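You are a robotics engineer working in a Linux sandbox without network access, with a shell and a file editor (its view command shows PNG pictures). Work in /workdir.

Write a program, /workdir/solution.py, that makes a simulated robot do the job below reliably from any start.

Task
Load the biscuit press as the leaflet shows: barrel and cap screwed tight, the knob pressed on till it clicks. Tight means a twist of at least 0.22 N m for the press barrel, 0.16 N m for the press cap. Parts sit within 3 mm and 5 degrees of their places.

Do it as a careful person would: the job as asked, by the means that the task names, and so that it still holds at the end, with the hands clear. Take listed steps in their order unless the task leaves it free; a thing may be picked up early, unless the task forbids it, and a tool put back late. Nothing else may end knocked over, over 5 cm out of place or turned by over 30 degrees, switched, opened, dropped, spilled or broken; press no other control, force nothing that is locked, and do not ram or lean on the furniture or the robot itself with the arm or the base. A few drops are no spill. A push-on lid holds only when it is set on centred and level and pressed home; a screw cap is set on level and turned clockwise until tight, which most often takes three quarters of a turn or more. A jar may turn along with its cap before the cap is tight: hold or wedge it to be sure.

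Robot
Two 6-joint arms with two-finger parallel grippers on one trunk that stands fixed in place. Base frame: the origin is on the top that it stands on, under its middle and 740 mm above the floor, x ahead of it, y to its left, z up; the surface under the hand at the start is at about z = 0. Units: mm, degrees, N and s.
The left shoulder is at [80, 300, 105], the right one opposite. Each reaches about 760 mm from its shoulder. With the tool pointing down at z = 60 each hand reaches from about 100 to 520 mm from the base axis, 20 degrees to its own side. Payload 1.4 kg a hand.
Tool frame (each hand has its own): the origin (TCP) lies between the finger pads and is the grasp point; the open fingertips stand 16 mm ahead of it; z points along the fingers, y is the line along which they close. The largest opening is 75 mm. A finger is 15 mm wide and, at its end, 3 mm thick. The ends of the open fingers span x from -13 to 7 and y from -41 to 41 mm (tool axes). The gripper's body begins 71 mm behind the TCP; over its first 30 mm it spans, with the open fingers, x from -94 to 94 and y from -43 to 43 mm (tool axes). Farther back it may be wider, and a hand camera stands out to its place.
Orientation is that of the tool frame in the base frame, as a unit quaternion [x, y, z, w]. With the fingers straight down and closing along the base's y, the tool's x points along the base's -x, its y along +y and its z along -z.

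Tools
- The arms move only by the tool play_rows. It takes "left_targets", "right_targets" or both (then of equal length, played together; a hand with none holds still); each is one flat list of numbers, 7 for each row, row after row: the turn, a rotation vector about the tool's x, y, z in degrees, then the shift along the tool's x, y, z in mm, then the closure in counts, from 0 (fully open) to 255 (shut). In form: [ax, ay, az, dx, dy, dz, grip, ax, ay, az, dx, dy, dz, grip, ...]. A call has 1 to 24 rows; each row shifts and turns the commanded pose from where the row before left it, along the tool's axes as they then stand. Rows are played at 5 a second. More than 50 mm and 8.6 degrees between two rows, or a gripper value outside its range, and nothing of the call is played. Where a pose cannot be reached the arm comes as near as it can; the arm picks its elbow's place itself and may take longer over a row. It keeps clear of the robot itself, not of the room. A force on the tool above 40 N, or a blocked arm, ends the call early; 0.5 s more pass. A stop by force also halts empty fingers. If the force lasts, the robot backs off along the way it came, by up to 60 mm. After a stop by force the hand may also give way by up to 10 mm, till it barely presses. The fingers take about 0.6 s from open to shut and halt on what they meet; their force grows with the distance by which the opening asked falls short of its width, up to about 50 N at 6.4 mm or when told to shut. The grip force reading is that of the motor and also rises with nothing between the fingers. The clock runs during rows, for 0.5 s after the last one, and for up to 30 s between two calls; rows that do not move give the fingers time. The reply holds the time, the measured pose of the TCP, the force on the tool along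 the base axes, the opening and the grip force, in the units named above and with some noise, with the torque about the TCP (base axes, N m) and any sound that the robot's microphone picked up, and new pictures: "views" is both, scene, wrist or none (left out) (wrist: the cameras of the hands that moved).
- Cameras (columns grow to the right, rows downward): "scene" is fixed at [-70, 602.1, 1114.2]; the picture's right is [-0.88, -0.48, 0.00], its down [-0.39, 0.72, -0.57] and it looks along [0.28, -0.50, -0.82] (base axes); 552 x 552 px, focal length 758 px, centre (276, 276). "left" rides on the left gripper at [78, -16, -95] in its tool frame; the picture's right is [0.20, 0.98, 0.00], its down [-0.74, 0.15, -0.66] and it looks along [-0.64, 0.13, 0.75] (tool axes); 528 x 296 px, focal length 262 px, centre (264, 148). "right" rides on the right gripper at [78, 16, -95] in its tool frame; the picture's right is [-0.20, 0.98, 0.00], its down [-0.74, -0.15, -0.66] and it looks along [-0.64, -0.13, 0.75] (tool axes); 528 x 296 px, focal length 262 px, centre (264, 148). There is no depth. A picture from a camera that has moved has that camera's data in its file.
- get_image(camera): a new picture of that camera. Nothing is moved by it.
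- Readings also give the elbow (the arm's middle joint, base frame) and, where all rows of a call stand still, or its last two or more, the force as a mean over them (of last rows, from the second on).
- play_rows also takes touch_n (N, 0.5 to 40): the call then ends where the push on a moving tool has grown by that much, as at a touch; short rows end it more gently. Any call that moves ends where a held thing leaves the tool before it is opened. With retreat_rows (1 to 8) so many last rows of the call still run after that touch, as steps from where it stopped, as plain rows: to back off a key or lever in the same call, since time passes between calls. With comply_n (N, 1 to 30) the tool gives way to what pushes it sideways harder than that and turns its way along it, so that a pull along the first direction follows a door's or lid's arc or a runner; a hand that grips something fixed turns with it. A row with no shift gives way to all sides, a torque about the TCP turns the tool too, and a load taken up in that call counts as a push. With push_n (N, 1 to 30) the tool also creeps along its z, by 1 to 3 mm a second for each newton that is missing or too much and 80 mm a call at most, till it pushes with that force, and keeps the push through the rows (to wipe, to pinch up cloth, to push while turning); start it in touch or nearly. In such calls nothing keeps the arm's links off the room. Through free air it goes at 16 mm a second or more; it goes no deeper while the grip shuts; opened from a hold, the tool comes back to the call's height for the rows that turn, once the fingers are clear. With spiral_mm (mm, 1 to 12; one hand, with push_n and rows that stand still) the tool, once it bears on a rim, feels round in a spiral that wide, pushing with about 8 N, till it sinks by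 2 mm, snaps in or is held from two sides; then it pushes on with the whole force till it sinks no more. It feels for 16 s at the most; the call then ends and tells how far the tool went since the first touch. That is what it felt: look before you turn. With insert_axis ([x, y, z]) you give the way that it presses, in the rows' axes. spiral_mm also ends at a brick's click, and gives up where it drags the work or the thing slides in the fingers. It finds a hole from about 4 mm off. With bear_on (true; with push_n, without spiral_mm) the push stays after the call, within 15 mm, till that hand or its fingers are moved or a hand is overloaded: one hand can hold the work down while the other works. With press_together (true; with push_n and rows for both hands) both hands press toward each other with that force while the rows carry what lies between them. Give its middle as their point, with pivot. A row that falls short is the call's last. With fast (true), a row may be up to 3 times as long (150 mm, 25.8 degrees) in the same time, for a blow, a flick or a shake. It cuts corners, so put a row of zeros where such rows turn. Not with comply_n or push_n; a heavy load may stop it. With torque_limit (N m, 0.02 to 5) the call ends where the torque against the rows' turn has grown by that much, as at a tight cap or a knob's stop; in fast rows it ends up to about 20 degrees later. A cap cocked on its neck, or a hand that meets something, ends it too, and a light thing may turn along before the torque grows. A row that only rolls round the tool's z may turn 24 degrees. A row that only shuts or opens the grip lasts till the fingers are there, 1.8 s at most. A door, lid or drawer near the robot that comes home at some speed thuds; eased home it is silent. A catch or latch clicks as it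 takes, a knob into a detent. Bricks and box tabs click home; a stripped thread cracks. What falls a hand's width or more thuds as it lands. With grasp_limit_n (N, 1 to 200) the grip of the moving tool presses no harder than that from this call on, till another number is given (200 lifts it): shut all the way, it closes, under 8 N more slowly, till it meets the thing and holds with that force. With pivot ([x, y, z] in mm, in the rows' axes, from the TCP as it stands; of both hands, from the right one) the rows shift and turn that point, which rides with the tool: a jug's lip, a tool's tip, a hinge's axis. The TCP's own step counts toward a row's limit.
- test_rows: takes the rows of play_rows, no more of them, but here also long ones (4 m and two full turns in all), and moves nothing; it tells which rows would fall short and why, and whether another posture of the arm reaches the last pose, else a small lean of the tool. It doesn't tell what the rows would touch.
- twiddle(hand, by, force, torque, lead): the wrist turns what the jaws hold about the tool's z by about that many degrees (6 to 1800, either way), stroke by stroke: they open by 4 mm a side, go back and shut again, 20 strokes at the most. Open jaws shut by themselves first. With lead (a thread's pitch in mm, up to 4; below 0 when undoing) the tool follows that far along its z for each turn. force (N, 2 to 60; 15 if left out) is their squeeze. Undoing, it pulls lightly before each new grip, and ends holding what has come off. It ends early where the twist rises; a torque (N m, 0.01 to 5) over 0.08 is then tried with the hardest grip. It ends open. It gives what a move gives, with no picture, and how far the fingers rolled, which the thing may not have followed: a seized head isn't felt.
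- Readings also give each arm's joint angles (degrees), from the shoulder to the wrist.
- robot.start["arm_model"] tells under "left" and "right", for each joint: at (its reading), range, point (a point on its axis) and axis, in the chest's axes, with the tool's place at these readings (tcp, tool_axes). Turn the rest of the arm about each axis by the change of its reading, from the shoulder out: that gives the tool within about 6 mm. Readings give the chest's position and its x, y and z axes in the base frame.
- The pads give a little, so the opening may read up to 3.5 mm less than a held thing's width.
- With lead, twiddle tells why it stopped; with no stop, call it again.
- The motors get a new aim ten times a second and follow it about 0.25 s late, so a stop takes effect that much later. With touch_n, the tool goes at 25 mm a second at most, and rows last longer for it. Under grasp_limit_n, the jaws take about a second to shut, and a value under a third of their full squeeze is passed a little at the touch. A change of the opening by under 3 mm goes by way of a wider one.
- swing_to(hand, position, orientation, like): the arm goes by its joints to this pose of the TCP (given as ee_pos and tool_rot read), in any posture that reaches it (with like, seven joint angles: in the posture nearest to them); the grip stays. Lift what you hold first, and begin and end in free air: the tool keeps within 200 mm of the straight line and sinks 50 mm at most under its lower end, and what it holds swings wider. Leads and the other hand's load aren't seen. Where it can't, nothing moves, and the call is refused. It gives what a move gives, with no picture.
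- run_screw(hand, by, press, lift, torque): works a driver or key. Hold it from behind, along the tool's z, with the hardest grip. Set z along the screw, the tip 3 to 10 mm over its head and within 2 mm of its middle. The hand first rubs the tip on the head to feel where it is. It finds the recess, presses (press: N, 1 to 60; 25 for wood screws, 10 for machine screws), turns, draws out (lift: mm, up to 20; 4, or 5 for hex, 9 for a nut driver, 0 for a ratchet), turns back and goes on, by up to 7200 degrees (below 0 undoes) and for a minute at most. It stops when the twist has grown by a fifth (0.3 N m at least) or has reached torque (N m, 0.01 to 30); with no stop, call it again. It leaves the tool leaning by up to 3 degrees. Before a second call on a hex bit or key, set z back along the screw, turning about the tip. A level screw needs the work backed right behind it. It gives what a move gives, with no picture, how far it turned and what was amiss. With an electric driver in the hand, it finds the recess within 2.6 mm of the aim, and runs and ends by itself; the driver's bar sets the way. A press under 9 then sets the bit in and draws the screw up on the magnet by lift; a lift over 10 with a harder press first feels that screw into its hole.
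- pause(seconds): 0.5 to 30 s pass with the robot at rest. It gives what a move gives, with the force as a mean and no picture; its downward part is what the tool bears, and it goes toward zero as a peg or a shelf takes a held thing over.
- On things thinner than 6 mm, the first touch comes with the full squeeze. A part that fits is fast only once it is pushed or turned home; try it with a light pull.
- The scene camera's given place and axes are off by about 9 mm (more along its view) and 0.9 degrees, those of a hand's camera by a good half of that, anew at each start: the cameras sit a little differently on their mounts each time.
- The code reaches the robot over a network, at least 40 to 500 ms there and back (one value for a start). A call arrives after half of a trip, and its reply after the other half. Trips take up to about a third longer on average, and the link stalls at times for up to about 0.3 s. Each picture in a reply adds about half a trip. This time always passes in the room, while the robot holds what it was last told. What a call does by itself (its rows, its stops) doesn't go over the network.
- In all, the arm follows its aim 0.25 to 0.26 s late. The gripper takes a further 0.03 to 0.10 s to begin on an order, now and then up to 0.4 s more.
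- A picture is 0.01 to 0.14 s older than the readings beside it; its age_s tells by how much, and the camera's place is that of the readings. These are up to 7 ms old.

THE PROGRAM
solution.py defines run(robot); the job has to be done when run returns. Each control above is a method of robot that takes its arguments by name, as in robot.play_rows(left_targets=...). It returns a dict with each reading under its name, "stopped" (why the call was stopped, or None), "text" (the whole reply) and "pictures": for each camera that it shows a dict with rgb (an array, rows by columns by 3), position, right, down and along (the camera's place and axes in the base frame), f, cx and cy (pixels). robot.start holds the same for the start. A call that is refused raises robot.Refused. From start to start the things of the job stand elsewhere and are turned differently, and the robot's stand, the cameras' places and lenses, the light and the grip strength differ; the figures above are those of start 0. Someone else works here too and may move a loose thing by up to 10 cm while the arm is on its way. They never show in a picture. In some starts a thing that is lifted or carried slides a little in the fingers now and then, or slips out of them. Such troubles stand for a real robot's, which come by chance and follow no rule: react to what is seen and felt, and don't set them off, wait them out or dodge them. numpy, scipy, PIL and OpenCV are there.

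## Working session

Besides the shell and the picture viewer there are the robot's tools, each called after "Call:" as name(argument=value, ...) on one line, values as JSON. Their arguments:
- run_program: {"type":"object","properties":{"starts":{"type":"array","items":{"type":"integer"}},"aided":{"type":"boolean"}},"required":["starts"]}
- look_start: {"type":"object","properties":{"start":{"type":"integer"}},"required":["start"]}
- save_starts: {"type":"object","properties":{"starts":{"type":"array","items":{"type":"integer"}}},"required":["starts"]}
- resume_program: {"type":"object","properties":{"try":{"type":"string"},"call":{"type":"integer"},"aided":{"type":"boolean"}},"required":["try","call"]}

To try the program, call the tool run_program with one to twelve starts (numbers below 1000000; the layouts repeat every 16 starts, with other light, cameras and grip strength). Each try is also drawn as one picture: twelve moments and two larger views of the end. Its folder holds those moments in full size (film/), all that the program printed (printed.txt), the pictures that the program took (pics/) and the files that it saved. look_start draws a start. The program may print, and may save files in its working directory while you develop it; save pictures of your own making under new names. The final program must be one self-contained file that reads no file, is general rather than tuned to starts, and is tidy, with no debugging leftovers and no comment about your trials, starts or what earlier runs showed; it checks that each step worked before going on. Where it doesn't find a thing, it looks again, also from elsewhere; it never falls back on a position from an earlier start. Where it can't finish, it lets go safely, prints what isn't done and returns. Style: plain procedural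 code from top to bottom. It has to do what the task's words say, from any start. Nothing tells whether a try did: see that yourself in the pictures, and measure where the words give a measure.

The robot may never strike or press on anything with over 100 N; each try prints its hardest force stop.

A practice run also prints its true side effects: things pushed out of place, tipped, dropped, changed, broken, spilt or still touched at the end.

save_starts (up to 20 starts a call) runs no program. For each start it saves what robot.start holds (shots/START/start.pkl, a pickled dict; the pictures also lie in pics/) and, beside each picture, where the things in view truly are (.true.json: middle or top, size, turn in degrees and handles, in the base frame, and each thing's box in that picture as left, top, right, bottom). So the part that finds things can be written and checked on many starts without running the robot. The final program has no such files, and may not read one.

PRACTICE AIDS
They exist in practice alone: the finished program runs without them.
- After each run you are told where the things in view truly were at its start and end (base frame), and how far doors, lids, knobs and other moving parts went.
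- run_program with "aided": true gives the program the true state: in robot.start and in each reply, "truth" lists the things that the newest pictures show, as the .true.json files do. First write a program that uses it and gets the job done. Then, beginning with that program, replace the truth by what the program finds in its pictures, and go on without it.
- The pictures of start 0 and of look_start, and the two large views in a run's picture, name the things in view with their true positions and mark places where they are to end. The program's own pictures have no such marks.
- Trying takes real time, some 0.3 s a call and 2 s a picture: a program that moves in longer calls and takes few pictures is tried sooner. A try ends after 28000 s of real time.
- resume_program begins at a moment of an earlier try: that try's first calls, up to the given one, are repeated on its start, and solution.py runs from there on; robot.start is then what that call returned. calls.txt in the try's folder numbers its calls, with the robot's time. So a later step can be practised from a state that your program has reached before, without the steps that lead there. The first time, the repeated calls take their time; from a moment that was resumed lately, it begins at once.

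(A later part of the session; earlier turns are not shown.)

```bash
cd /workdir/src; cat 40_shapes.py 50_room.py
```

```text
# ------------------------------------------------------ the things' shapes

# Each part is round. Its section is a polygon of (radius, height) corners.
ROLL = [(0, 0), (19, 0), (21, 2), (21, 28), (19, 30), (0, 30)]
SECTIONS = {
    "ring": [(41, 0), (41, 2), (30, 12.5), (30, 30), (27, 30), (27, 16), (19, 16), (19, 13), (37, 0)],
    "disc": [(0, 0), (25, 0), (25, 2), (0, 2)],
    "barrel": [(26, 0), (26, 12), (26, 98), (26, 110), (23.5, 110), (23.5, 0)],
    "plain roll": ROLL,
    "cocoa roll": ROLL,
    "plunger": [(0, 0), (22, 0), (22, 12), (6, 12), (6, 103), (4, 105), (0, 105)],
    "cap": [(27, 0), (30, 0), (30, 18.5), (28.5, 20), (10, 20), (10, 24), (6.5, 24), (6.5, 16), (27, 16)],
    "knob": [(7.5, 0), (11, 0), (11, 8), (19, 12.5), (19, 22), (14.5, 26.5), (0, 26.5), (0, 14), (6, 14), (6, 1.5)],
}
RED_LINE = (76.5, 79.5)  # the heights of its edges on the barrel
BOARDS = ("first board", "second board")
SLABS = {BOARDS[0]: (220.0, 130.0, 18.0), BOARDS[1]: (220.0, 130.0, 18.0), "leaflet": (300.0, 420.0, 60.0)}
HEIGHT = {name: float(max(z for _, z in section)) for name, section in SECTIONS.items()}
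HEIGHT.update({name: size[2] for name, size in SLABS.items()})
RADIUS = {name: float(max(r for r, _ in section)) for name, section in SECTIONS.items()}
# What a part takes up, as cylinders of (radius, from height, to height).
BULK = {name: [(RADIUS[name], 0, HEIGHT[name])] for name in SECTIONS}
BULK.update(ring=[(41, 0, 3), (38, 3, 6), (34, 6, 10), (30, 10, 30)], plunger=[(22, 0, 12), (6, 12, 105)],
            cap=[(30, 0, 20), (10, 20, 24)], knob=[(11, 0, 9), (19, 9, 26)])


def new_thing(name, at, R=np.eye(3)):
    """A thing by the middle of its foot and its axes, of which z leads to its top."""
    return {"name": name, "at": np.array(at, float), "R": R}


def axis_of(thing):
    return thing["R"][:, 2]


def on_axis(thing, height):
    return thing["at"] + height * axis_of(thing)


def middle(thing):
    return on_axis(thing, HEIGHT[thing["name"]] / 2)


def shifted(thing, by):
    return dict(thing, at=thing["at"] + by)


def placed(part, p, R):
    """A part given in a frame, with that frame at this pose."""
    return dict(part, at=p + R @ part["at"], R=R @ part["R"])


def in_frame(part, p, R):
    return placed(part, -R.T @ p, R.T)


def members(thing):
    """A thing and, for the ring, all that is built on it."""
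    riders = S["press"].values() if thing["name"] == "ring" else ()
    return [thing] + [placed(part, thing["at"], thing["R"]) for part in riders]


def circle(radius, height, n):
    turn = (np.arange(n) + 0.5) * 2 * np.pi / n
    return np.c_[radius * np.cos(turn), radius * np.sin(turn), np.full(n, float(height))]


def corner_points(thing, n=16):
    name = thing["name"]
    if name in SLABS:
        points = np.array([(x, y, z) for z in (1, 0) for x, y in ((.5, .5), (-.5, .5), (-.5, -.5), (.5, -.5))])
        return thing["at"] + (points * SLABS[name]) @ thing["R"].T
    return thing["at"] + np.concatenate([circle(r, z, n) for r, z in SECTIONS[name] if r > 0]) @ thing["R"].T


def cylinder_distance(local, radius, low, high):
    out = np.hypot(local[..., 0], local[..., 1]) - radius
    over = np.abs(local[..., 2] - (low + high) / 2) - (high - low) / 2
    return np.hypot(np.maximum(out, 0), np.maximum(over, 0)) + np.minimum(np.maximum(out, over), 0)


def thing_distance(thing, points):
    local = (points - thing["at"]) @ thing["R"]
    if thing["name"] in SLABS:
        size = np.array(SLABS[thing["name"]])
        out = np.abs(local - size[2] / 2 * UP) - size / 2
        return np.linalg.norm(np.maximum(out, 0), axis=-1) + np.minimum(out.max(-1), 0)
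    return np.min([cylinder_distance(local, *c) for c in BULK[thing["name"]]], 0)


@cache
def solid(name):
    """A part's section as a grid of quarter millimetres, a little thinned."""
    grid = np.zeros((480, 200), np.uint8)
    cv2.fillPoly(grid, [np.round(4 * np.array(SECTIONS[name]) + [0, 4]).astype(np.int32)], 1)
    return cv2.erode(grid, np.ones((3, 3), np.uint8)) > 0


def hidden_by(thing, points, eye):
    """Which of these points a thing hides from the eye."""
    way = (eye - points) / np.linalg.norm(eye - points, axis=1, keepdims=True)
    if thing["name"] in SLABS:
        return thing_distance(thing, points[:, None] + way[:, None] * np.arange(5, 150, 6)[:, None]).min(1) < 0
    if thing["name"] == "barrel":
        return np.zeros(len(points), bool)
    points, way = (points - thing["at"]) @ thing["R"], way @ thing["R"]
    nearest = np.maximum(((HEIGHT[thing["name"]] / 2 * UP - points) * way).sum(1) - 56, 1)
    local = points[:, None] + way[:, None] * (nearest[:, None] + np.arange(0, 100, 1.8))[:, :, None]
    column = np.minimum(4 * np.hypot(local[..., 0], local[..., 1]) + 0.5, 199).astype(int)
    return solid(thing["name"])[np.clip(4 * local[..., 2] + 4.5, 0, 479).astype(int), column].any(1)


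def straight_edge(start, run, spacing):
    n = int(norm(run) / spacing) + 1
    return start + (np.arange(n)[:, None] + 0.5) / n * run, np.tile(unit(run), (n, 1))


def outline(thing, eye, spacing=4.0):
    """Points on a thing's edges as seen from a place, and the edges' directions."""
    name = thing["name"]
    if name in SLABS:
        top = corner_points(thing)[:4]
        edges = [straight_edge(a, b - a, 2 * spacing) for a, b in zip(top, np.roll(top, 1, 0))]
        return tuple(np.concatenate(e) for e in zip(*edges))
    section, eye, edges = SECTIONS[name], (eye - thing["at"]) @ thing["R"], []
    for (r0, z0), (r1, z1) in zip(section, section[1:] + section[:1]):
        if r0 > 0:
            rim = circle(r0, z0, int(6.3 * r0 / spacing) + 3)
            edges.append((rim, rim[:, [1, 0, 2]] * [-1 / r0, 1 / r0, 0]))
        if abs(z1 - z0) > 3 and r0 > 0:
            cosine = (r0 - (r1 - r0) * (z0 - eye[2]) / (z1 - z0)) / (np.hypot(eye[0], eye[1]) + 1e-6)
            for side in (1, -1) if abs(cosine) < 1 else ():
                out = level(bearing_of(eye) + side * np.degrees(np.arccos(cosine)))
                edges.append(straight_edge(r0 * out + z0 * UP, (r1 - r0) * out + (z1 - z0) * UP, spacing))
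    for height in RED_LINE if name == "barrel" else ():
        rim = circle(RADIUS[name], height, int(200 / spacing))
        rim = rim[rim[:, :2] @ eye[:2] > RADIUS[name] ** 2]
        edges.append((rim, rim[:, [1, 0, 2]] * [-1 / RADIUS[name], 1 / RADIUS[name], 0]))
    points, directions = (np.concatenate(e) for e in zip(*edges))
    return thing["at"] + points @ thing["R"].T, directions @ thing["R"].T


def in_the_way(thing, view, others):
    """Those of the others that come near the line from the camera to a thing."""
    line = middle(thing) + np.linspace(0, 1, 30)[:, None] * (view["c"] - middle(thing))
    size = max(HEIGHT[thing["name"]] / 2, RADIUS.get(thing["name"], 150)) + 60 * (len(members(thing)) > 2)
    return [other for other in others + view.get("held", [])
            if other["name"] != thing["name"] and thing_distance(other, line).min() < size]


def seen_edges(thing, view, others, spacing):
    """The points of a thing's outline that neither it nor the others hide, and their directions."""
    edges = [outline(part, view["c"], spacing) for part in members(thing)
             if part is thing or part["name"] in ("barrel", "cap")]
    points, directions = (np.concatenate(e) for e in zip(*edges))
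    shown = (points - view["c"]) @ view["R"][:, 2] > 20
    for other in others + members(thing) * (thing["name"] not in SLABS):
        shown[shown] = ~hidden_by(other, points[shown], view["c"])
    return points[shown], directions[shown]


def fit_thing(thing, views, others, spread, axes=np.eye(3), widths=(4, 3, 2, 2, 1.5, 1.2)):
    """Fit a thing's outline to the views' edges, but for what the others hide.

    spread tells how far its middle may shift along the given axes and turn about
    them. The result tells in "fit" how well its outline is borne out.
    """
    start, moved, fitted = middle(thing), np.zeros(6), dict(thing)
    frame = block_diag(axes, axes)
    prior = frame @ np.diag(np.asarray(spread, float) ** -2) @ frame.T
    hiding = [in_the_way(thing, view, others) for view in views]
    for width in widths:
        H, g = prior.copy(), -prior @ moved
        for view, hiders in zip(views, hiding):
            points, directions = seen_edges(fitted, view, hiders, 4.0)
            pixels, normals, slopes = edge_normals(view, points, directions)
            shown = in_sight(view, pixels)
            if shown.sum() < 8:
                continue
            miss, clear = find_edges(view, pixels[shown], normals[shown], width)
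            J = np.c_[slopes[shown], np.radians(np.cross(points[shown] - middle(fitted), slopes[shown]))]
            near = clear / (1 + (2 * miss / width) ** 2)
            H += (J.T * near) @ J / width ** 2
            g += J.T @ (near * miss) / width ** 2
        moved += np.linalg.solve(H, g)
        R = rot(moved[3:]) @ thing["R"]
        fitted.update(R=R, at=start + moved[:3] - HEIGHT[thing["name"]] / 2 * R[:, 2])
    return search_thing(fitted, views, others, np.zeros((1, 3)), 4.0)


def search_thing(thing, views, others, shifts, spacing=8.0):
    """The thing shifted, by one of the given shifts, to where its outline agrees best with the views."""
    total, count = np.zeros(len(shifts)), np.zeros(len(shifts))
    for view in views:
        points, directions = seen_edges(thing, view, in_the_way(thing, view, others), spacing)
        if len(points):
            pixels = project(view, points + shifts[:, None])
            shown = in_sight(view, pixels)
            total += (edge_agreement(view, pixels, edge_normals(view, points, directions)[1]) * shown).sum(1)
            count += shown.sum(1)
    agreement = total / (count + 160 / spacing)
    return dict(shifted(thing, shifts[np.argmax(agreement)]), fit=float(agreement.max()))


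def level_shifts(reach, step):
    x, y = np.mgrid[-reach:reach + 0.1:step, -reach:reach + 0.1:step].reshape(2, -1)
    return np.c_[x, y, 0 * x][np.hypot(x, y) <= reach + 0.1]


# ------------------------------------------------- keeping clear of things

TRUNK = [(0, 0, 56, 45), (0, 0, 40, 800)]  # upright cylinders of (x, y, radius, height)
WORK_AREA = np.array([[30.0, -560.0], [600.0, 395.0]])
BEYOND_HEIGHT = 120.0  # the hands keep this high over what lies beyond the work area


def hand_balls(hand, width):
    """The hand as balls of (x, y, z, radius) in the tool's frame."""
    balls = []
    for z in (16, 8, 0, -10, -20, -32, -44, -55, -66):
        back, thick = max(-7 - 1.2 * (16 - z), -92), min(2.5 + 0.31 * (16 - z), 24)
        balls += [(x, s * (width / 2 + y), z, 0) for x in np.linspace(7, back, int((7 - back) / 14) + 1)
                  for y in (0, thick) for s in (1, -1)]
    balls += [(x, y, -81, 11) for x in np.linspace(-85, -3, 6) for y in np.linspace(-36, 36, 5)]
    balls += [(x, -SIDE[hand] * x / 5, z, r) for x, z, r in ((20, -115, 14), (40, -112, 12), (60, -108, 12), (86, -103, 21))]
    return np.array(balls + [(-44, 0, z, 36) for z in (-115, -140, -166)], float)


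def held_balls(part):
    rims = [circle(r, z, 12) for r, low, high in BULK[part["name"]]
            for z in np.linspace(low, high, int((high - low) / 16) + 2)]
    points = part["at"] + np.concatenate(rims) @ part["R"].T
    return np.c_[points, np.zeros(len(points))]


def arm_balls(hand, q, balls):
    """Places and radii of the hand's balls and the arm's, for each set of joint readings."""
    error = S["error"][hand]
    p, R, joints = forward(hand, q + joint_errors(hand, q, error))
    shoulder, elbow, wrist = (joints[k][0] for k in (1, 2, 3))
    links = [shoulder + (elbow - shoulder) * k for k in (0.5, 0.75, 1)]
    links += [elbow + (wrist - elbow) * k for k in (0.2, 0.4, 0.6, 0.8, 1)]
    points = np.concatenate([p[:, None] + balls[:, :3] @ R.transpose(0, 2, 1), np.stack(links, 1)], 1)
    points = (points - foot(hand)) @ rot([error[15], error[16], 0]).T + foot(hand) + error[17:20]
    return points, np.r_[balls[:, 3], 42, 42, 55, 60, 50, 45, 42, 45]


def robot_distance(points):
    """How far points are from the robot's trunk and the arms' feet."""
    posts = TRUNK + [(*foot(hand)[:2], 48, 150) for hand in HANDS]
    return np.min([cylinder_distance(points - [x, y, 0], r, 0, h) for x, y, r, h in posts], 0)


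def body_balls(hand, width=None, held=None):
    """Balls of the hand and of a part in it, as they are now unless given."""
    if width is None:
        width, held = max(opening(hand), 75 * (1 - S["grip"][hand] / 255)), S["held"][hand]
    balls = hand_balls(hand, width)
    return balls if held is None else np.r_[balls, held_balls(held)]


def standing(*but):
    """The known things that no hand holds."""
    but += tuple(part["name"] for part in S["held"].values() if part)
    return [part for name, thing in S["things"].items() if name not in but
            for part in members(thing) if part["name"] not in but]


def clearance(hand, q, balls, things, others=()):
    """For each set of joint readings, how far the arm keeps from the table, the things and the robot.

    The other arm counts at each of the joint readings in others.
    """
    q = np.atleast_2d(q)
    points, radii = arm_balls(hand, q, balls)
    beyond = np.maximum(WORK_AREA[0] - points[..., :2], points[..., :2] - WORK_AREA[1]).max(-1)
    gaps = [points[..., 2], np.maximum(points[..., 2] - BEYOND_HEIGHT, -beyond), robot_distance(points) - 10]
    gaps += [thing_distance(thing, points) for thing in things]
    for other in others:
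        theirs, sizes = arm_balls(OTHER[hand], other[None], body_balls(OTHER[hand]))
        theirs, sizes = np.r_[theirs[0, :-12:4], theirs[0, -12:]], np.r_[sizes[:-12:4], sizes[-12:]]
        gaps.append((cdist(points.reshape(-1, 3), theirs) - sizes).min(1).reshape(len(q), -1) - 15)
    barred = [3 * np.linalg.norm(q - refused, axis=1) - 25 for refused in S["barred"][hand]]
    return np.min([(np.min(gaps, 0) - radii).min(1)] + barred, 0)


def joint_steps(q0, q1, degrees):
    n = int(np.ceil(max(np.abs(q1 - q0).max(), 1e-6) / degrees))
    return q0 + (q1 - q0) * (np.arange(n)[:, None] + 1) / n


def robot_agrees(legs):
    """Whether the robot would take its arms through these (hand, joint readings), one after the other.

    A posture that it refuses for its own body's sake is barred from then on.
    """
    now, steps = {hand: read_joints(hand) for hand in HANDS}, []
    for hand, q in legs:
        steps.append((hand, now[hand], q))
        now[hand] = q
    degrees = sum(np.abs(q1 - q0).max() for _, q0, q1 in steps) / (23 - len(steps)) + 1
    steps = [(hand, q) for hand, q0, q1 in steps for q in joint_steps(q0, q1, degrees)]
    poses, rows = dict(S["aim"]), {hand: [] for hand in HANDS}
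    for hand, q in steps:
        (p0, R0), poses[hand] = poses[hand], forward(hand, q)[:2]
        rows[hand] += [*rotvec(R0.T @ poses[hand][1]), *R0.T @ (poses[hand][0] - p0), S["grip"][hand]]
        rows[OTHER[hand]] += still(OTHER[hand])[0]
    text = call("test_rows", **{hand + "_targets": [float(x) for x in rows[hand]] for hand in HANDS})["text"]
    refused = re.search(r"row (\d+): the arm would meet the robot's body", text)
    if refused:
        hand, q = steps[int(refused[1]) - 1]
        S["barred"][hand].append(q)
    return "fall short" not in text


def clear_ways(hand, goal, margin=22.0):
    """Ways to the goal that keep clear of everything, each as its corners in joint readings."""
    start, balls, things, others = read_joints(hand), body_balls(hand), standing(), [read_joints(OTHER[hand])]
    ends = np.array([start, goal])
    end_gaps, end_places = clearance(hand, ends, balls, things, others), forward(hand, ends)[0]

    def free(q0, q1):
        q = joint_steps(q0, q1, 2.0)
        if joint_room(q).min() < min(2.0, joint_room(ends).min() - 1):
            return False
        need = np.minimum(margin, (end_gaps - 1 + 0.25 * cdist(forward(hand, q)[0], end_places)).min(1))
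        return all((clearance(hand, q[k::4], balls, things, others) >= need[k::4]).all() for k in range(min(4, len(q))))

    def length(*way):
        return sum(norm((b - a) * [1.5, 1.5, 1.5, 1, 1, 0.5]) for a, b in zip(way, way[1:]))

    if free(start, goal):
        yield [goal]
    for spread in (15, 30, 50):
        vias = start + (goal - start) * S["chance"].uniform(0, 1, (160, 1)) + S["chance"].normal(0, spread, (160, 6))
        vias = np.clip(vias, JOINT_LOW + 4, JOINT_HIGH - 4)
        vias = vias[(clearance(hand, vias, balls, things, others) > margin + 10) & (joint_room(vias) > 3)]
        firsts, lasts = [], []
        for via in sorted(vias, key=lambda q: length(start, q, goal))[:40]:
            first, last = free(start, via), free(via, goal)
            if first and last:
                yield [via, goal]
            firsts, lasts = firsts + [via] * first, lasts + [via] * last
        pairs = sorted(((a, b) for a in firsts for b in lasts), key=lambda pair: length(start, *pair, goal))
        yield from ([a, b, goal] for a, b in pairs[:30] if free(a, b))


def joint_rows(hand, way, degrees=4.5):
    """Rows that lead the arm from where it is through corners in joint readings."""
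    poses, q0 = [], read_joints(hand)
    for q1 in way:
        poses += zip(*forward(hand, np.r_[joint_steps(q0, q1, degrees), [q1]])[:2])
        q0 = q1
    return rows_through(hand, poses, 40.0)


def try_travel(hand, goal, then=(), tries=4):
    """Take the arm through free air to these joint readings, if there is a way there and on through the legs in then."""
    for way in islice(clear_ways(hand, goal), tries):
        if robot_agrees([(hand, q) for q in way] + list(then)):
            S["lag"][hand] = np.zeros(6)
            reply = play({hand: joint_rows(hand, way)})
            (p0, R0), (p1, R1) = S["aim"][hand], read_pose(hand)
            S["aim"][hand] = ((p0 + p1) / 2, R0 @ rot(rotvec(R0.T @ R1) / 2))
            if reply["stopped"] or norm(p1 - p0) > 35:
                raise Trouble("the %s arm was held up on its way" % hand)
            return True
    return False


def travel(hand, goal, then=()):
    if not try_travel(hand, goal, [(hand, q) for q in then], 12):
        raise Trouble("the %s arm has no free way" % hand)
```

```bash
cd /workdir/src; cat 55_find.py 60_survey.py 65_plan.py
```

```text
# ------------------------------------------------------ finding the things

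# Colours against the table's grey, as ranges of hue (degrees), strength and lightness.
COLOURS = {
    "red": ((-35, 10), (0.16, 9), (-9, 9)),
    "brown": ((12, 48), (0.2, 9), (-9, 0.5)),
    "wood": ((50, 95), (0.15, 9), (-9, 9)),
    "cream": ((71, 95), (0.15, 0.65), (0, 9)),
    "gold": ((66, 92), (0.62, 9), (-9, 9)),
    "pale": ((-180, 180), (0, 0.15), (0.3, 9)),
}
COLOUR_OF = {"disc": "gold", "cap": "red", "knob": "red", "cocoa roll": "brown", "plain roll": "cream",
             "ring": "pale", "barrel": "pale", "plunger": "pale"}
# The tilts, in degrees from upright, at which each part can come to rest.
RESTS = {"disc": (0,), "cap": (0, 25, 90, 180), "knob": (0, 60, 90, 180), "cocoa roll": (0, 90),
         "plain roll": (0, 90), "ring": (0, 180), "barrel": (0, 90, 180), "plunger": (0, 99)}
ROLLS = ("plain roll", "cocoa roll")
STAND_HEIGHT = 12.0  # of the disc's stand on its board
CELL = 4.0
PLAN = np.moveaxis(np.mgrid[0:640:CELL, -600:460:CELL], 0, -1)  # the places (x, y) of a plan's cells
TILES = (PLAN % 48 == 24).all(2)


def tints(view):
    """Each pixel's hue, colour strength and lightness, against the table's grey."""
    if "tints" not in view:
        logs = np.log(cv2.GaussianBlur(view["rgb"].astype(np.float32), (0, 0), 1.2) + 10)
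        table = speckle_mask(view)[1] > 0
        if table.sum() > 3000:
            S["grey"][view["hand"]] = np.median(logs[table], 0)
        logs -= S["grey"].get(view["hand"], np.log(80.0))
        warm, yellow = logs[:, :, 0] - logs[:, :, 1], logs[:, :, 1] - logs[:, :, 2]
        light = cv2.erode(logs.mean(2), np.ones((3, 3), np.uint8))
        view["tints"] = np.degrees(np.arctan2(yellow, warm)), np.hypot(warm, yellow), light
    return view["tints"]


def colour_mask(view, colour):
    within = [(low <= value) & (value <= high) for value, (low, high) in zip(tints(view), COLOURS[colour])]
    return np.all(within, 0).astype(np.float32)


def colour_plan(views, colour, heights):
    """For each cell of the plan, the share of the views that see a colour there at the given height."""
    points = np.dstack([PLAN, heights + 0 * PLAN[:, :, 0]])
    total, weight = 0.0, 0.15
    for view in views:
        pixels = project(view, points)
        near = np.clip((620 - np.linalg.norm(points - view["c"], axis=2)) / 250, 0, 1) * in_sight(view, pixels)
        total, weight = total + near * sample(colour_mask(view, colour), pixels), weight + near
    return (total / weight).astype(np.float32)


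def ground(places):
    """The height of the table or board under these places."""
    heights = np.zeros(np.shape(places)[:-1])
    for name in BOARDS:
        if name in S["things"]:
            points = np.concatenate([np.asarray(places)[..., :2], heights[..., None] * 0 + 10], -1)
            heights = np.where(thing_distance(S["things"][name], points) < 0, HEIGHT[name], heights)
    return heights


def best_rectangle(plan, size, yaws, far_side=True):
    """The place and yaw at which a rectangle of this size stands out most from its border."""
    x, y = np.mgrid[-60:61, -60:61] * CELL
    best = (-1.0, None, None)
    for yaw in yaws:
        c, s, _ = level(yaw)
        along, beside = x * c + y * s, y * c - x * s
        out = np.maximum(np.abs(along) - size[0] / 2, np.abs(beside) - size[1] / 2)
        border = (out > 0) & (out < 20) & (far_side | (along < 0))
        score = cv2.filter2D(plan, -1, (out <= 0) / (out <= 0).sum() - border / border.sum(),
                             borderType=cv2.BORDER_CONSTANT)
        _, top, _, (j, i) = cv2.minMaxLoc(score)
        if top > best[0]:
            best = (top, PLAN[i, j], yaw)
    return best[1:]


def find_boards(views):
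    plan = colour_plan(views, "wood", HEIGHT[BOARDS[0]])
    for name in BOARDS:
        place, yaw = best_rectangle(plan, SLABS[name], range(-90, 90, 5))
        boards = [search_thing(new_thing(name, [*place, 0], rot([0, 0, yaw + turn])), views, [], level_shifts(12, 3))
                  for turn in (-3, 0, 3)]
        board = fit_thing(max(boards, key=lambda t: t["fit"]), views, [], [10, 10, 0.01, 0.01, 0.01, 4])
        if board["fit"] > 0.25:
            S["things"][name] = board
            plan[thing_distance(board, np.dstack([PLAN, 0 * plan])) < 12] = 0


def find_leaflet(views):
    length, width, thickness = SLABS["leaflet"]
    place, yaw = best_rectangle(colour_plan(views, "pale", 0.0), (40, width), range(-20, 21, 2), far_side=False)
    R = rot([0, 0, yaw]) @ rot([0, -60, 0])
    leaflet = new_thing("leaflet", np.r_[place, 0] - 20 * level(yaw) + R @ [length / 2, 0, -thickness], R)
    leaflet = search_thing(leaflet, views, [], level_shifts(24, 3))
    leaflet = fit_thing(leaflet, views, [], [10, 10, 0.01, 0.01, 0.01, 3])
    if leaflet["fit"] > 0.25:
        S["things"]["leaflet"] = leaflet


def resting(name, place, tilt=0.0, heading=0.0):
    """A part with its middle over a place, tilted and let down onto the table or board."""
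    part = new_thing(name, np.zeros(3), rot([0, 0, heading]) @ rot([0, tilt, 0]))
    part = shifted(part, np.r_[place[:2], 0] - middle(part))
    points = corner_points(part)
    under = ground(points) if 0 < tilt < 45 else ground(middle(part))
    return shifted(part, UP * (under - points[:, 2]).max())


def stances(name, place):
    """The ways in which a part can rest at a place, the upright one first."""
    headings = range(0, 180 if name in ROLLS else 360, 15 if HEIGHT[name] > 50 else 30)
    parts = [resting(name, place, tilt, heading) for tilt in RESTS[name] for heading in (headings if tilt % 180 else [0])]
    return parts + [shifted(parts[0], STAND_HEIGHT * UP)] * (name == "disc")


def views_of(place, views, most=5):
    shown = [v for v in views if in_sight(v, project(v, place), 8) and norm(v["c"] - place) < 520]
    return sorted(shown, key=lambda v: norm(v["c"] - place))[:most]


def open_cells(name):
    """The plan's cells where a part could stand."""
    points = np.dstack([PLAN, ground(PLAN) + 10])
    free = robot_distance(points) > 10
    for other in standing(name, *BOARDS):
        free &= thing_distance(other, points) > 8
    if "leaflet" in S["things"]:
        local = (points - S["things"]["leaflet"]["at"]) @ S["things"]["leaflet"]["R"]
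        free &= (local[:, :, 2] > HEIGHT["leaflet"] + 8) | (np.abs(local[:, :, 1]) > 300)
    return free


def likely_places(name, views, most):
    """Places where the views show a patch of a part's colour."""
    heights = ground(PLAN) + min(HEIGHT[name] / 2, 22)
    plan = colour_plan(views, COLOUR_OF[name], heights) * open_cells(name)
    wide = cv2.morphologyEx((cv2.blur(plan, (5, 5)) > 0.5).astype(np.uint8), cv2.MORPH_OPEN, np.ones((41, 9), np.uint8))
    plan = cv2.GaussianBlur(plan * (1 - cv2.dilate(wide, np.ones((7, 7), np.uint8))), (0, 0), RADIUS[name] / 2 / CELL)
    peaks = np.argwhere((plan == cv2.dilate(plan, np.ones((9, 9), np.uint8))) & (plan > 0.12))
    return [np.r_[PLAN[i, j], heights[i, j]] for i, j in sorted(peaks, key=lambda ij: -plan[tuple(ij)])[:most]]


def colour_overlap(part, views):
    """How well a part's shape covers the patch of its colour in the views, from 0 to 1."""
    rims = [part["at"] + circle(r, z, 24) @ part["R"].T for r, z in SECTIONS[part["name"]]]
    both, either = 0.0, 1.0
    for view in views:
        shape = np.zeros(view["rgb"].shape[:2], np.uint8)
        for a, b in zip(rims, rims[1:]):
            paint_hull(shape, view, np.r_[a, b])
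        reach = int(1500 / norm(view["c"] - middle(part)))
        near = (cv2.dilate(shape, np.ones((2 * reach + 1,) * 2, np.uint8)) > 0) & ~finger_mask(view)
        coloured = colour_mask(view, COLOUR_OF[part["name"]])[near] > 0
        both, either = both + (coloured & (shape[near] > 0)).sum(), either + (coloured | (shape[near] > 0)).sum()
    return both / either


def redness_at(barrel, height, views):
    """How much redder the views are round the barrel at a height than just over and under it."""
    contrasts = [0.0]
    for view in views:
        hue, strength, _ = tints(view)
        rims = [barrel["at"] + circle(RADIUS["barrel"], height + step, 36) @ barrel["R"].T for step in (0, -6, 6)]
        pixels = project(view, np.array(rims))
        on, under, over = sample(strength * np.cos(np.radians(hue)), pixels)
        contrasts += list((on - np.maximum(under, over))[in_sight(view, pixels).all(0)])
    return np.mean(np.maximum(contrasts, 0))


def refine(part, views):
    """A resting part fitted closely, with its fit judged by its edges and its colour."""
    name, tilt = part["name"], angle(axis_of(part), UP)
    heading, leaning = rot([0, 0, bearing_of(axis_of(part))]), 10 < tilt < 45
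    spread = [8, 8, 4 if leaning else 0.3, 0.2, 6 if leaning else 0.2, 15 if 10 < tilt < 170 else 0.1]
    part = fit_thing(part, views, standing(name), spread, heading)
    if COLOUR_OF[name] == "red":
        part["fit"] *= 0.2 + colour_overlap(part, views)
    elif name == "barrel":
        line = np.mean(RED_LINE)
        part["fit"] *= 1.0 if redness_at(part, line, views) >= redness_at(part, HEIGHT[name] - line, views) else 0.6
    elif name != "ring":
        part["fit"] *= min(1.0, 0.3 + colour_overlap(part, views))
    return part


def best_fits(guesses, views, reach, most=6):
    """The best of these guesses, each searched within a reach and then fitted closely."""
    shifts = level_shifts(reach, 3)
    parts = [search_thing(part, views_of(middle(part), views, 4), standing(part["name"]), shifts) for part in guesses]
    parts = [refine(part, views_of(middle(part), views)) for part in best_first(parts)[:most]]
    return best_first(parts)


def best_first(parts):
    return sorted(parts, key=lambda part: -part["fit"])


def find_part(name, views):
    """Search the whole table for a part."""
    colourless = COLOUR_OF[name] == "pale"
    guesses = [part for place in likely_places(name, views, 5 if colourless else 3) for part in stances(name, place)]
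    if colourless:
        guesses += [resting(name, place) for place in PLAN[open_cells(name) & TILES]]
    return best_fits(guesses, views, 36 if colourless else 15, 8)


# -------------------------------------------------------------- the survey

# Joint angles, alike for both arms, from which the hand cameras look down on the whole table.
SURVEY = np.array([(25, -18, 103, 76, 92, 58), (27, -24, 119, 57, 54, 102), (-9, -31, 119, 72, 55, 105),
                   (-13, 2, 90, 82, 61, 111), (-33, -21, 110, 79, 72, 59), (-2, -27, 114, 81, 117, -111),
                   (40, -12, 104, 77, 128, -106), (75, -25, 113, 80, 124, -101)], float)
PARKED = np.array([-15.0, -32.0, 98.0, 74.0, 90.0, 0.0])


def rise_from_start():
    """Both hands go straight up, clear of whatever stands between the fingers, and shut."""
    rows = {}
    for hand in HANDS:
        x, y, z = tool(hand)[0]
        poses = [([x, y, max(z, 140)], facing(0, 3)), ([x - 5, y, 180], facing(0, 13)), ([x - 20, y, 225], facing(0, 28))]
        rows[hand] = rows_through(hand, [aim_for(hand, np.array(p), R) for p, R in poses], 25.0)
    play(rows)
    S["grip"] = dict.fromkeys(HANDS, counts(0))
    play({hand: still(hand) for hand in HANDS})


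def survey_views():
    """Pictures of the whole table, from the hands that are free."""
    hands, views = [hand for hand in HANDS if not S["held"][hand]], []
    for hand in HANDS if "map" in S else ():
        park(hand)
    S["grip"].update(dict.fromkeys(hands, counts(0)))
    for k in range(len(SURVEY)):
        goals = {hand: SURVEY[k if hand == "left" else -1 - k] for hand in hands}
        if "map" in S:
            for hand in hands:
                try_travel(hand, goals[hand])
        else:
            play({hand: joint_rows(hand, [goals[hand]]) for hand in hands})
        views += [look(hand) for hand in hands]
    if "map" not in S:
        play({hand: joint_rows(hand, [PARKED]) for hand in hands})
    return views


# --------------------------------------------------------- planning a grasp

ORDER = ("ring", "disc", "barrel", "plain roll", "cocoa roll", "plunger", "cap", "knob")
# How a part is gripped: its width there, the force, and points on its axis as (height, how far ahead of the TCP).
GRIPS = {
    "ring": (60, 35, ((23, 8), (25, 11))),
    "disc": (50, 20, ((1, 12), (1, 15))),
    "barrel": (52, 35, ((95, 4), (78, 4))),
    "plain roll": (42, 12, ((23, 8), (24, 11))),
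    "cocoa roll": (42, 12, ((23, 8), (24, 11))),
    "plunger": (12, 35, ((90, 6), (78, 6), (80, 11))),
    "cap": (60, 35, ((12, 8), (12, 11))),
    "knob": (38, 35, ((17, 8), (15, 11), (19, 11))),
}
# Heights of a part's foot over the table: where it enters the press, where it is let go, and its place.
SEATS = {
    "disc": (34, 34, 16),
    "barrel": (30, 24, 18),
    "plain roll": (128, 119, 18),
    "cocoa roll": (128, 119, 48),
    "plunger": (128, 78, 78),
    "cap": (183, 121.5, 116),
    "knob": (183, 169, 169),
}
HOVER = 16.0  # over the entry, for a last look
BACK = 45.0  # from a grasp, along the fingers
LEANS = sorted([*range(-170, 181, 10), -135, -45, 45, 135])
SPINS = np.array([rot([0, 0, bearing]) for bearing in range(0, 360, 15)])


def jaw_gap(name):
    return min(GRIPS[name][0] + 22.0, 75.0)


def with_axis(part, axis):
    """The part turned about its middle to this axis, with its y level."""
    R = rot([0, 0, bearing_of(axis)]) @ rot([0, angle(axis, UP), 0])
    return dict(part, R=R, at=middle(part) - HEIGHT[part["name"]] / 2 * R[:, 2])


def grasps(name):
    """The ways to hold a part, each as the part in the tool's frame, with a cost."""
    return [dict(new_thing(name, depth * UP - height * R[:, 2], R), cost=max(depth - GRIPS[name][2][0][1], 0) / 2)
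            for height, depth in GRIPS[name][2] for R in (facing(0, lean).T for lean in LEANS)]


def tool_poses(held, part):
    """The tool's poses, all round the part's axis, at which the held part lies where the given one does."""
    R = with_axis(part, axis_of(part))["R"] @ SPINS @ with_axis(held, axis_of(held))["R"].T
    return part["at"] - R @ held["at"], R


def pose_costs(hand, held, part):
    """What it costs to take up or set down a held part here, for each of tool_poses.

    The hand rises with the part as far as its "lift" says, and backs off without it.
    """
    name, (p, R) = part["name"], tool_poses(held, part)
    lift = part.get("lift", 35) * UP
    places = [p, p - BACK * R[:, :, 2], p + lift / 2, p + lift]
    q = joints_for(hand, np.array(places), np.array([R] * 4))
    room, gap = joint_room(q).min(0), np.full(len(p), -99.0)
    fit = (room > 5) & (np.abs(R[:, 2, 1]) < 0.3)
    if fit.any():
        balls = hand_balls(hand, jaw_gap(name))
        gaps = clearance(hand, q[:, fit].reshape(-1, 6), balls, standing(name)).reshape(4, -1)
        gap[fit] = np.minimum(gaps.min(0), (thing_distance(held, balls[:, :3]) - balls[:, 3]).min())
    lean = np.degrees(np.arccos(np.clip(-R[:, 2, 2], -1, 1)))
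    cost = (lean / 35) ** 2 + np.maximum(20 - room, 0) / 8 + np.maximum(8 - gap, 0) / 3 + 10 * np.abs(R[:, 2, 1])
    cost += 2 * np.maximum(R[:, 2, 0], 0) + (np.nan_to_num(q[0, :, 5]) / 110) ** 2 + part.get("cost", 0)
    cost += np.maximum(lean - 50, 0) / 5 * part.get("in_press", False)
    return np.where(gap > (-0.8 if name == "disc" else 1.0), cost, np.inf)


def moves_to(part, goals):
    """For each goal that one grasp can take a part to, the cheapest way; the best first."""
    ends, takes, moves = [dict(part, cost=0)], [], []
    if part["name"] in ROLLS and angle(axis_of(part), UP) > 45:
        ends.append(with_axis(ends[0], -axis_of(part)))
    for hand, held, end in product(HANDS, grasps(part["name"]), ends):
        costs, (p, R) = pose_costs(hand, held, end) + held["cost"], tool_poses(held, end)
        k = np.argmin(costs)
        takes.append({"cost": costs[k], "hand": hand, "held": held, "part": end, "p": p[k], "R": R[k]})
    for goal in goals:
        best = {"cost": np.inf}
        for take in sorted(takes, key=by_cost):
            if take["cost"] < best["cost"]:
                cost = take["cost"] + pose_costs(take["hand"], take["held"], goal).min()
                best = min(best, dict(take, cost=cost, goal=goal), key=by_cost)
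        moves += [best] * bool(best["cost"] < np.inf)
    return sorted(moves, key=by_cost)


def by_cost(option):
    return option["cost"]


def seat(name, stage):
    """A part at the press: 0 entering, 1 being let go, 2 in its place."""
    at = [*S["things"]["ring"]["at"][:2], SEATS[name][stage]]
    return dict(new_thing(name, at), lift=SEATS[name][0] + HOVER - at[2], in_press=True)


def table_goals(name, tilts, most):
    """Ways to set a part down on the bare table, far from everything; for the ring, in good reach of both arms."""
    places = PLAN[25:100:2, 65:236:2].reshape(-1, 2)
    gaps = [thing_distance(thing, np.c_[places, np.full(len(places), z)]) + 30 * (thing["name"] in BOARDS)
            for thing in standing(name) for z in (10, 150)]
    room = np.min(gaps + [robot_distance(np.c_[places, np.full(len(places), 10)]) - 30], 0)
    near, far = np.sort([np.linalg.norm(places - foot(hand)[:2], axis=1) for hand in HANDS], 0)
    cost = np.maximum(125 - room, 0) ** 2 / 900 + np.maximum(np.abs(near - 275) - 15, 0) / (15 if name == "ring" else 40)
    cost += np.maximum(far - 385, 0) / (30 if name == "ring" else 400)
    spots = []
    for k in np.argsort(cost):
        if len(spots) < most and room[k] > 70 and all(norm(places[k] - places[j]) > 60 for j in spots):
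            spots.append(k)
    return [dict(shifted(resting(name, places[k], tilt, heading), 6 * UP * (name == "disc")), cost=cost[k])
            for k in spots for tilt in tilts for heading in (range(0, 360, 45) if tilt % 180 else [0])]


def next_move(part):
    """The move that brings a part to its place, or else to where it can be grasped better."""
    name, tilt = part["name"], angle(axis_of(part), UP)
    places = table_goals(name, [0], 4) if name == "ring" else [seat(name, 1)]
    moves = moves_to(part, places)[:1]
    for tilts, most in (([0], 2), ([99 if name == "plunger" else 95 if tilt > 110 else 90] * (tilt > 45), 8), ([180] * (tilt > 110), 2)):
        if not moves or min(moves, key=by_cost)["cost"] > 9:
            for move in moves_to(part, table_goals(name, tilts, 4))[:most]:
                onward = [step["cost"] for step in moves_to(move["goal"], places)]
                moves.append(dict(move, cost=move["cost"] + 2 + min(onward + [12 + angle(axis_of(move["goal"]), UP) / 10])))
    if not moves:
        raise Trouble("there is no way to grasp the %s" % name)
    return min(moves, key=by_cost)
```

```bash
cd /workdir/src; cat 70_look.py 75_handle.py
```

```text
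# ------------------------------------------------------------- close looks

FOUND = 0.3  # the fit at which a part is taken as found
STILL_THERE = 0.15  # the fit at which it is taken to be where it was


@cache
def gazes():
    """Ways to look at a place: the tool's axes, where the place is in the camera's frame, and a cost."""
    turns = [(facing(bearing, lean, bank), abs(bank) / 30) for bearing in range(0, 360, 15)
             for lean in (-15, 0, 15, 30, 45) for bank in (0, -30, 30)]
    spots = [(far * unit([aside, -0.15 * bool(aside), 1]), far / 60 + 2 * abs(aside))
             for far in (180, 230, 290, 350) for aside in (0, -0.45, 0.45)]
    return [np.array(column) for column in zip(*((R, spot, a + b) for R, a in turns for spot, b in spots))]


def viewpoints(hand, place, name, earlier, others):
    """Joint readings from which a hand's camera sees a place well, and what each costs."""
    (R, spot, cost), (mount_c, mount_R) = gazes(), mount(hand, S["error"][hand])
    gaze = (R @ mount_R @ spot[:, :, None])[:, :, 0]
    q = joints_for(hand, place - gaze - R @ mount_c, R)
    fit = joint_room(q) > 8
    q, cost, gaze = q[fit], cost[fit], gaze[fit] / np.linalg.norm(gaze[fit], axis=1, keepdims=True)
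    cost = cost + ((np.degrees(np.arccos(-gaze[:, 2])) - 45) / 20) ** 2
    cost += np.linalg.norm(q - read_joints(hand), axis=1) / 100
    for view in earlier:
        cost += 7 * (gaze @ unit(place - view["c"])) ** 2
    line = place - gaze[:, None] * np.arange(25, 180, 10)[:, None]
    for thing in standing(name, *BOARDS):
        cost += np.clip(20 - thing_distance(thing, line).min(1), 0, 20) / 4
    if others and len(q):
        points, radii = arm_balls(OTHER[hand], others[0][None], body_balls(OTHER[hand], 40))
        apart = (cdist(line[:, 3:].reshape(-1, 3), points[0]) - radii).reshape(len(line), -1).min(1)
        cost += np.clip(25 - apart, 0, 25) / 5
    options = []
    for batch in np.split(np.argsort(cost), range(40, len(q), 40)):
        if len(batch) and len(options) < 6:
            gaps = clearance(hand, q[batch], hand_balls(hand, 75), standing(), others)
            options += [{"cost": cost[k], "hand": hand, "q": q[k]} for k in batch[gaps > 25]]
    return options


def go_to_look(place, name, hands, earlier, then=()):
    """Take a camera close to a place, to another side of it than the earlier views; its hand, if one gets there.

    If the other hand is at work, it keeps room to go on through the joint readings in then.
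    """
    options = []
    for k, hand in enumerate(hands):
        others = [read_joints(OTHER[hand]), *then] if S["held"][OTHER[hand]] else []
        options += [dict(option, cost=option["cost"] + 3 * k) for option in viewpoints(hand, place, name, earlier, others)]
    for option in sorted(options, key=by_cost)[:6]:
        hand = option["hand"]
        if not S["held"][OTHER[hand]]:
            park(OTHER[hand])
        S["grip"][hand] = counts(75)
        if try_travel(hand, option["q"], [(OTHER[hand], q) for q in then], 2):
            return hand
    return None


def look_around(place, name):
    """Two close pictures of a place from different sides."""
    hands = sorted((hand for hand in HANDS if not S["held"][hand]), key=lambda hand: norm(place - foot(hand)))
    views = []
    for _ in range(2):
        chosen = go_to_look(place, name, hands, views)
        if chosen:
            views.append(look(chosen))
            hands.sort(key=lambda hand: hand != chosen)
    return views


def park(hand):
    if norm(read_joints(hand) - PARKED) > 10:
        travel(hand, PARKED)


def locate(name):
    """Look closely at a part where it was last seen; if it is not there, search nearby and then everywhere."""
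    places, seen = [middle(S["things"][name])] if name in S["things"] else [], []
    for search in ("known place", "nearby", "whole table", "whole table"):
        if search == "whole table":
            seen = seen + survey_views()
        if search != "known place" and seen:
            places = distinct(find_part(name, seen))
        for place in places[:3]:
            views = look_around(place, name)
            part = best_fits(stances(name, place), views, 18)[0]
            if part["fit"] > FOUND:
                S["things"][name] = part
                return part
            seen += views
    raise Trouble("the %s is nowhere to be seen" % name)


def distinct(parts):
    places = []
    for part in parts:
        if part["fit"] > STILL_THERE and all(norm(middle(part) - place) > 30 for place in places):
            places.append(middle(part))
    return places


def see_again(part, views):
    """A resting part fitted to new views of its place."""
    part = refine(search_thing(part, views, standing(part["name"]), level_shifts(3, 1)), views)
    if part["fit"] < STILL_THERE:
        raise Trouble("the %s is not where it was" % part["name"])
    return part


def see_held(hand, views):
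    """Measure how the held part lies between the fingers, where it may have slid or turned."""
    p, R = tool(hand)
    held, others = S["held"][hand], standing()
    guesses = [search_thing(placed(held, p, R @ rot([0, turn, 0])), views, others,
                            level_shifts(9, 1.5)[:, [0, 2, 1]] @ R.T) for turn in range(-24, 25, 4)]
    spread = [3, 0.4, 3, 0.5, 6, 0.5]
    same, slid = (fit_thing(part, views, others, spread, R, (3, 2, 2, 1.5, 1.2))
                  for part in (placed(held, p, R), max(guesses, key=lambda part: part["fit"])))
    part = slid if slid["fit"] > same["fit"] + 0.04 else same
    S["held"][hand] = in_frame(part, p, R)
    for view in views:
        view["held"] = [part]


def see_press(views):
    """Measure anew where the press stands, and the plunger in it."""
    ring = S["things"]["ring"] = see_again(S["things"]["ring"], views)
    if "plunger" in S["press"] and "cap" not in S["press"]:
        plunger = fit_thing(placed(S["press"]["plunger"], ring["at"], ring["R"]), views, standing("plunger"),
                            [1, 1, 0.5, 0.5, 0.5, 0.1], widths=(3, 2, 1.5, 1.2))
        S["press"]["plunger"] = in_frame(plunger, ring["at"], ring["R"])


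def seated_error(name, height, views):
    """How far a part at the press is from this height and from upright, as a share of what is allowed."""
    expected = new_thing(name, [*S["things"]["ring"]["at"][:2], height])
    others = standing(name)
    part = search_thing(expected, views, others, np.arange(-8, 8.1)[:, None] * UP)
    part = fit_thing(part, views, others, [1.5, 1.5, 3, 2, 2, 0.1], widths=(3, 2, 1.5, 1.2))
    if part["fit"] < STILL_THERE:
        return np.inf
    return max(abs(part["at"][2] - height) / 2.5, angle(axis_of(part), UP) / 4)


# ------------------------------------------------- taking up and setting down

def take(move_plan):
    """Grasp a part, looking at it on the way in, and lift it."""
    hand, part, p, R = (move_plan[key] for key in ("hand", "part", "p", "R"))
    name = part["name"]
    width, force, _ = GRIPS[name]
    park(OTHER[hand])
    S["grip"][hand] = counts(jaw_gap(name))
    travel(hand, joints_for(hand, p - BACK * R[:, 2], R), joints_for(hand, np.array([p, p + 35 * UP]), R))
    settle(hand, p - BACK * R[:, 2], R, 2.0, 3)
    for back in (20, 0):
        seen = see_again(part, [look(hand)])
        p, part = p + middle(seen) - middle(part), seen
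        if move(hand, p - back * R[:, 2], R, 8)["stopped"] or norm(tool(hand)[0] - p) > back + 7:
            raise Trouble("the fingers met something on the way to the %s" % name)
    settle(hand, p, R, 0.9, 4)
    part = see_again(part, [look(hand)])
    if name == "disc" and move_plan["held"]["cost"]:
        move(hand, p, R, push=2.5)
    set_jaws(hand, 0, grasp_limit_n=force)
    if abs(opening(hand) - width + 1) > 3.5:
        raise Trouble("the fingers did not close on the %s" % name)
    held = in_frame(part, *tool(hand))
    S["held"][hand] = shifted(held, -middle(held) * [0, 1, 0])
    move(hand, p + 35 * UP, R, 12)
    see_held(hand, [look(hand)])


def pose_for(hand, goal, R, height):
    """The tool's pose, turned least from R, that holds its part like the goal, with its foot at this height."""
    held = S["held"][hand]
    R = turn_onto(R @ axis_of(held), axis_of(goal)) @ R
    return np.r_[goal["at"][:2], height] - R @ held["at"], R


def bring(hand, goal):
    """Carry the held part over its goal; the tool's orientation there, and the joint readings for going down and off."""
    costs = pose_costs(hand, S["held"][hand], goal)
    if costs.min() == np.inf:
        raise Trouble("the %s cannot be put down as it is held" % goal["name"])
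    p, R = (poses[np.argmin(costs)] for poses in tool_poses(S["held"][hand], goal))
    over, *onward = joints_for(hand, np.array([p + goal.get("lift", 25) * UP, p, p - BACK * R[:, 2]]), R)
    park(OTHER[hand])
    travel(hand, over, onward)
    return R, onward


def let_go(hand):
    """Open the fingers where they are, without a push, and back off."""
    p, R = tool(hand)
    name, S["held"][hand] = S["held"][hand]["name"], None
    move(hand, p, R)
    set_jaws(hand, jaw_gap(name))
    move(hand, p - BACK * R[:, 2], R, 12)


def set_down(hand, goal):
    R, _ = bring(hand, goal)
    see_held(hand, [look(hand)])
    for height in (8, 1, -2):
        move(hand, *pose_for(hand, goal, R, goal["at"][2] + height), 6)
    S["things"][goal["name"]] = {key: goal[key] for key in ("name", "at", "R")}
    let_go(hand)


# -------------------------------------------------------- building the press

GENTLE = 3.5  # N, the push with which a part is led in


def lower(hand, goal, R, height):
    """Lower the held part to a height with a gentle push; if it bears on a rim, feel round for the way in."""
    p, R = pose_for(hand, goal, R, height)
    for radius, start in product((0.0, 2.0, 3.5, 5.0), (0, 180)):
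        if radius:
            middle_point = np.r_[p[:2], tool(hand)[0][2]]
            places = [middle_point + radius * level(start + turn) for turn in range(0, 181, 20)]
            play({hand: rows_through(hand, [aim_for(hand, place, R, GENTLE) for place in places], 4)})
            if tool(hand)[0][2] > middle_point[2] - 2:
                continue
        push = 0.0
        for _ in range(3):
            move(hand, p, R, 4, push)
            short = tool(hand)[0][2] - p[2]
            if short < 2.5:
                return
            push = min(push + short * stiffness(hand), GENTLE - short * stiffness(hand))
            if push <= 0:
                break
    raise Trouble("the %s does not go in" % goal["name"])


def line_up(hand, name, R, height, on_rod=False):
    """Hold the part at a height over the press's mouth, or its rod, as both cameras see them."""
    for _ in range(2):
        views = [look(camera) for camera in HANDS]
        see_held(hand, views)
        see_press(views)
        goal = seat(name, 1)
        if on_rod:
            ring = S["things"]["ring"]
            goal["at"] = on_axis(placed(S["press"]["plunger"], ring["at"], ring["R"]), HEIGHT["plunger"])
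        p, R = pose_for(hand, goal, R, height)
        far = norm((p - tool(hand)[0])[:2])
        move(hand, p, R, 6)
        settle(hand, p, R)
        if far < 2.5:
            break
    return goal, R


def foot_height(hand):
    return placed(S["held"][hand], *tool(hand))["at"][2]


def press_home(hand, goal, R):
    """Press the knob onto the rod, harder and harder, till it clicks or is down."""
    for push in (4, 8, 12, 16, 20, 25):
        reply = move(hand, *pose_for(hand, goal, R, foot_height(hand)), 3, push)
        if "snap" in reply["text"] or "click" in reply["text"]:
            return
    if foot_height(hand) > goal["at"][2] + 2:
        raise Trouble("the knob does not click")


def go_in(hand, name, R):
    """Lead the held part from over the press to where it is let go."""
    entry, release, _ = SEATS[name]
    goal, R = line_up(hand, name, R, entry + 4, name in ("cap", "knob"))
    if name == "cap":
        for height in (entry - 23, SEATS["plunger"][0] + 10):
            lower(hand, goal, R, height)
        goal, R = line_up(hand, name, R, SEATS["plunger"][0] + 5)
    elif release < entry - 9:
        lower(hand, goal, R, entry - 7)
    if name == "knob":
        press_home(hand, goal, R)
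    else:
        lower(hand, goal, R, release)


def insert(hand, name):
    """Put the held part into or onto the press, while the other hand's camera watches."""
    entry, release, final = SEATS[name]
    S["held"][hand]["tries"] = S["held"][hand].get("tries", 0) + 1
    R, onward = bring(hand, seat(name, 1))
    go_to_look(np.r_[seat(name, 0)["at"][:2], min(entry, 160)], "ring", [OTHER[hand]], [look(hand)], onward)
    try:
        go_in(hand, name, R)
    except Trouble:
        if S["held"][hand]:
            p, R = tool(hand)
            move(hand, p + (entry + HOVER - foot_height(hand)) * UP, R, 8)
        raise
    del S["things"][name]
    S["press"][name] = new_thing(name, (release if name in TIGHT else final) * UP)
    let_go(hand)


def is_seated(name, stage, views=()):
    """Whether a part sits at the press as it should, by the given views or else by two new ones."""
    for fresh in (False, True):
        if fresh:
            views = look_around(seat(name, stage)["at"] + 10 * UP, "ring")
        if views:
            see_press(views)
            if seated_error(name, SEATS[name][stage], views) < 1:
                return True
    return False
```

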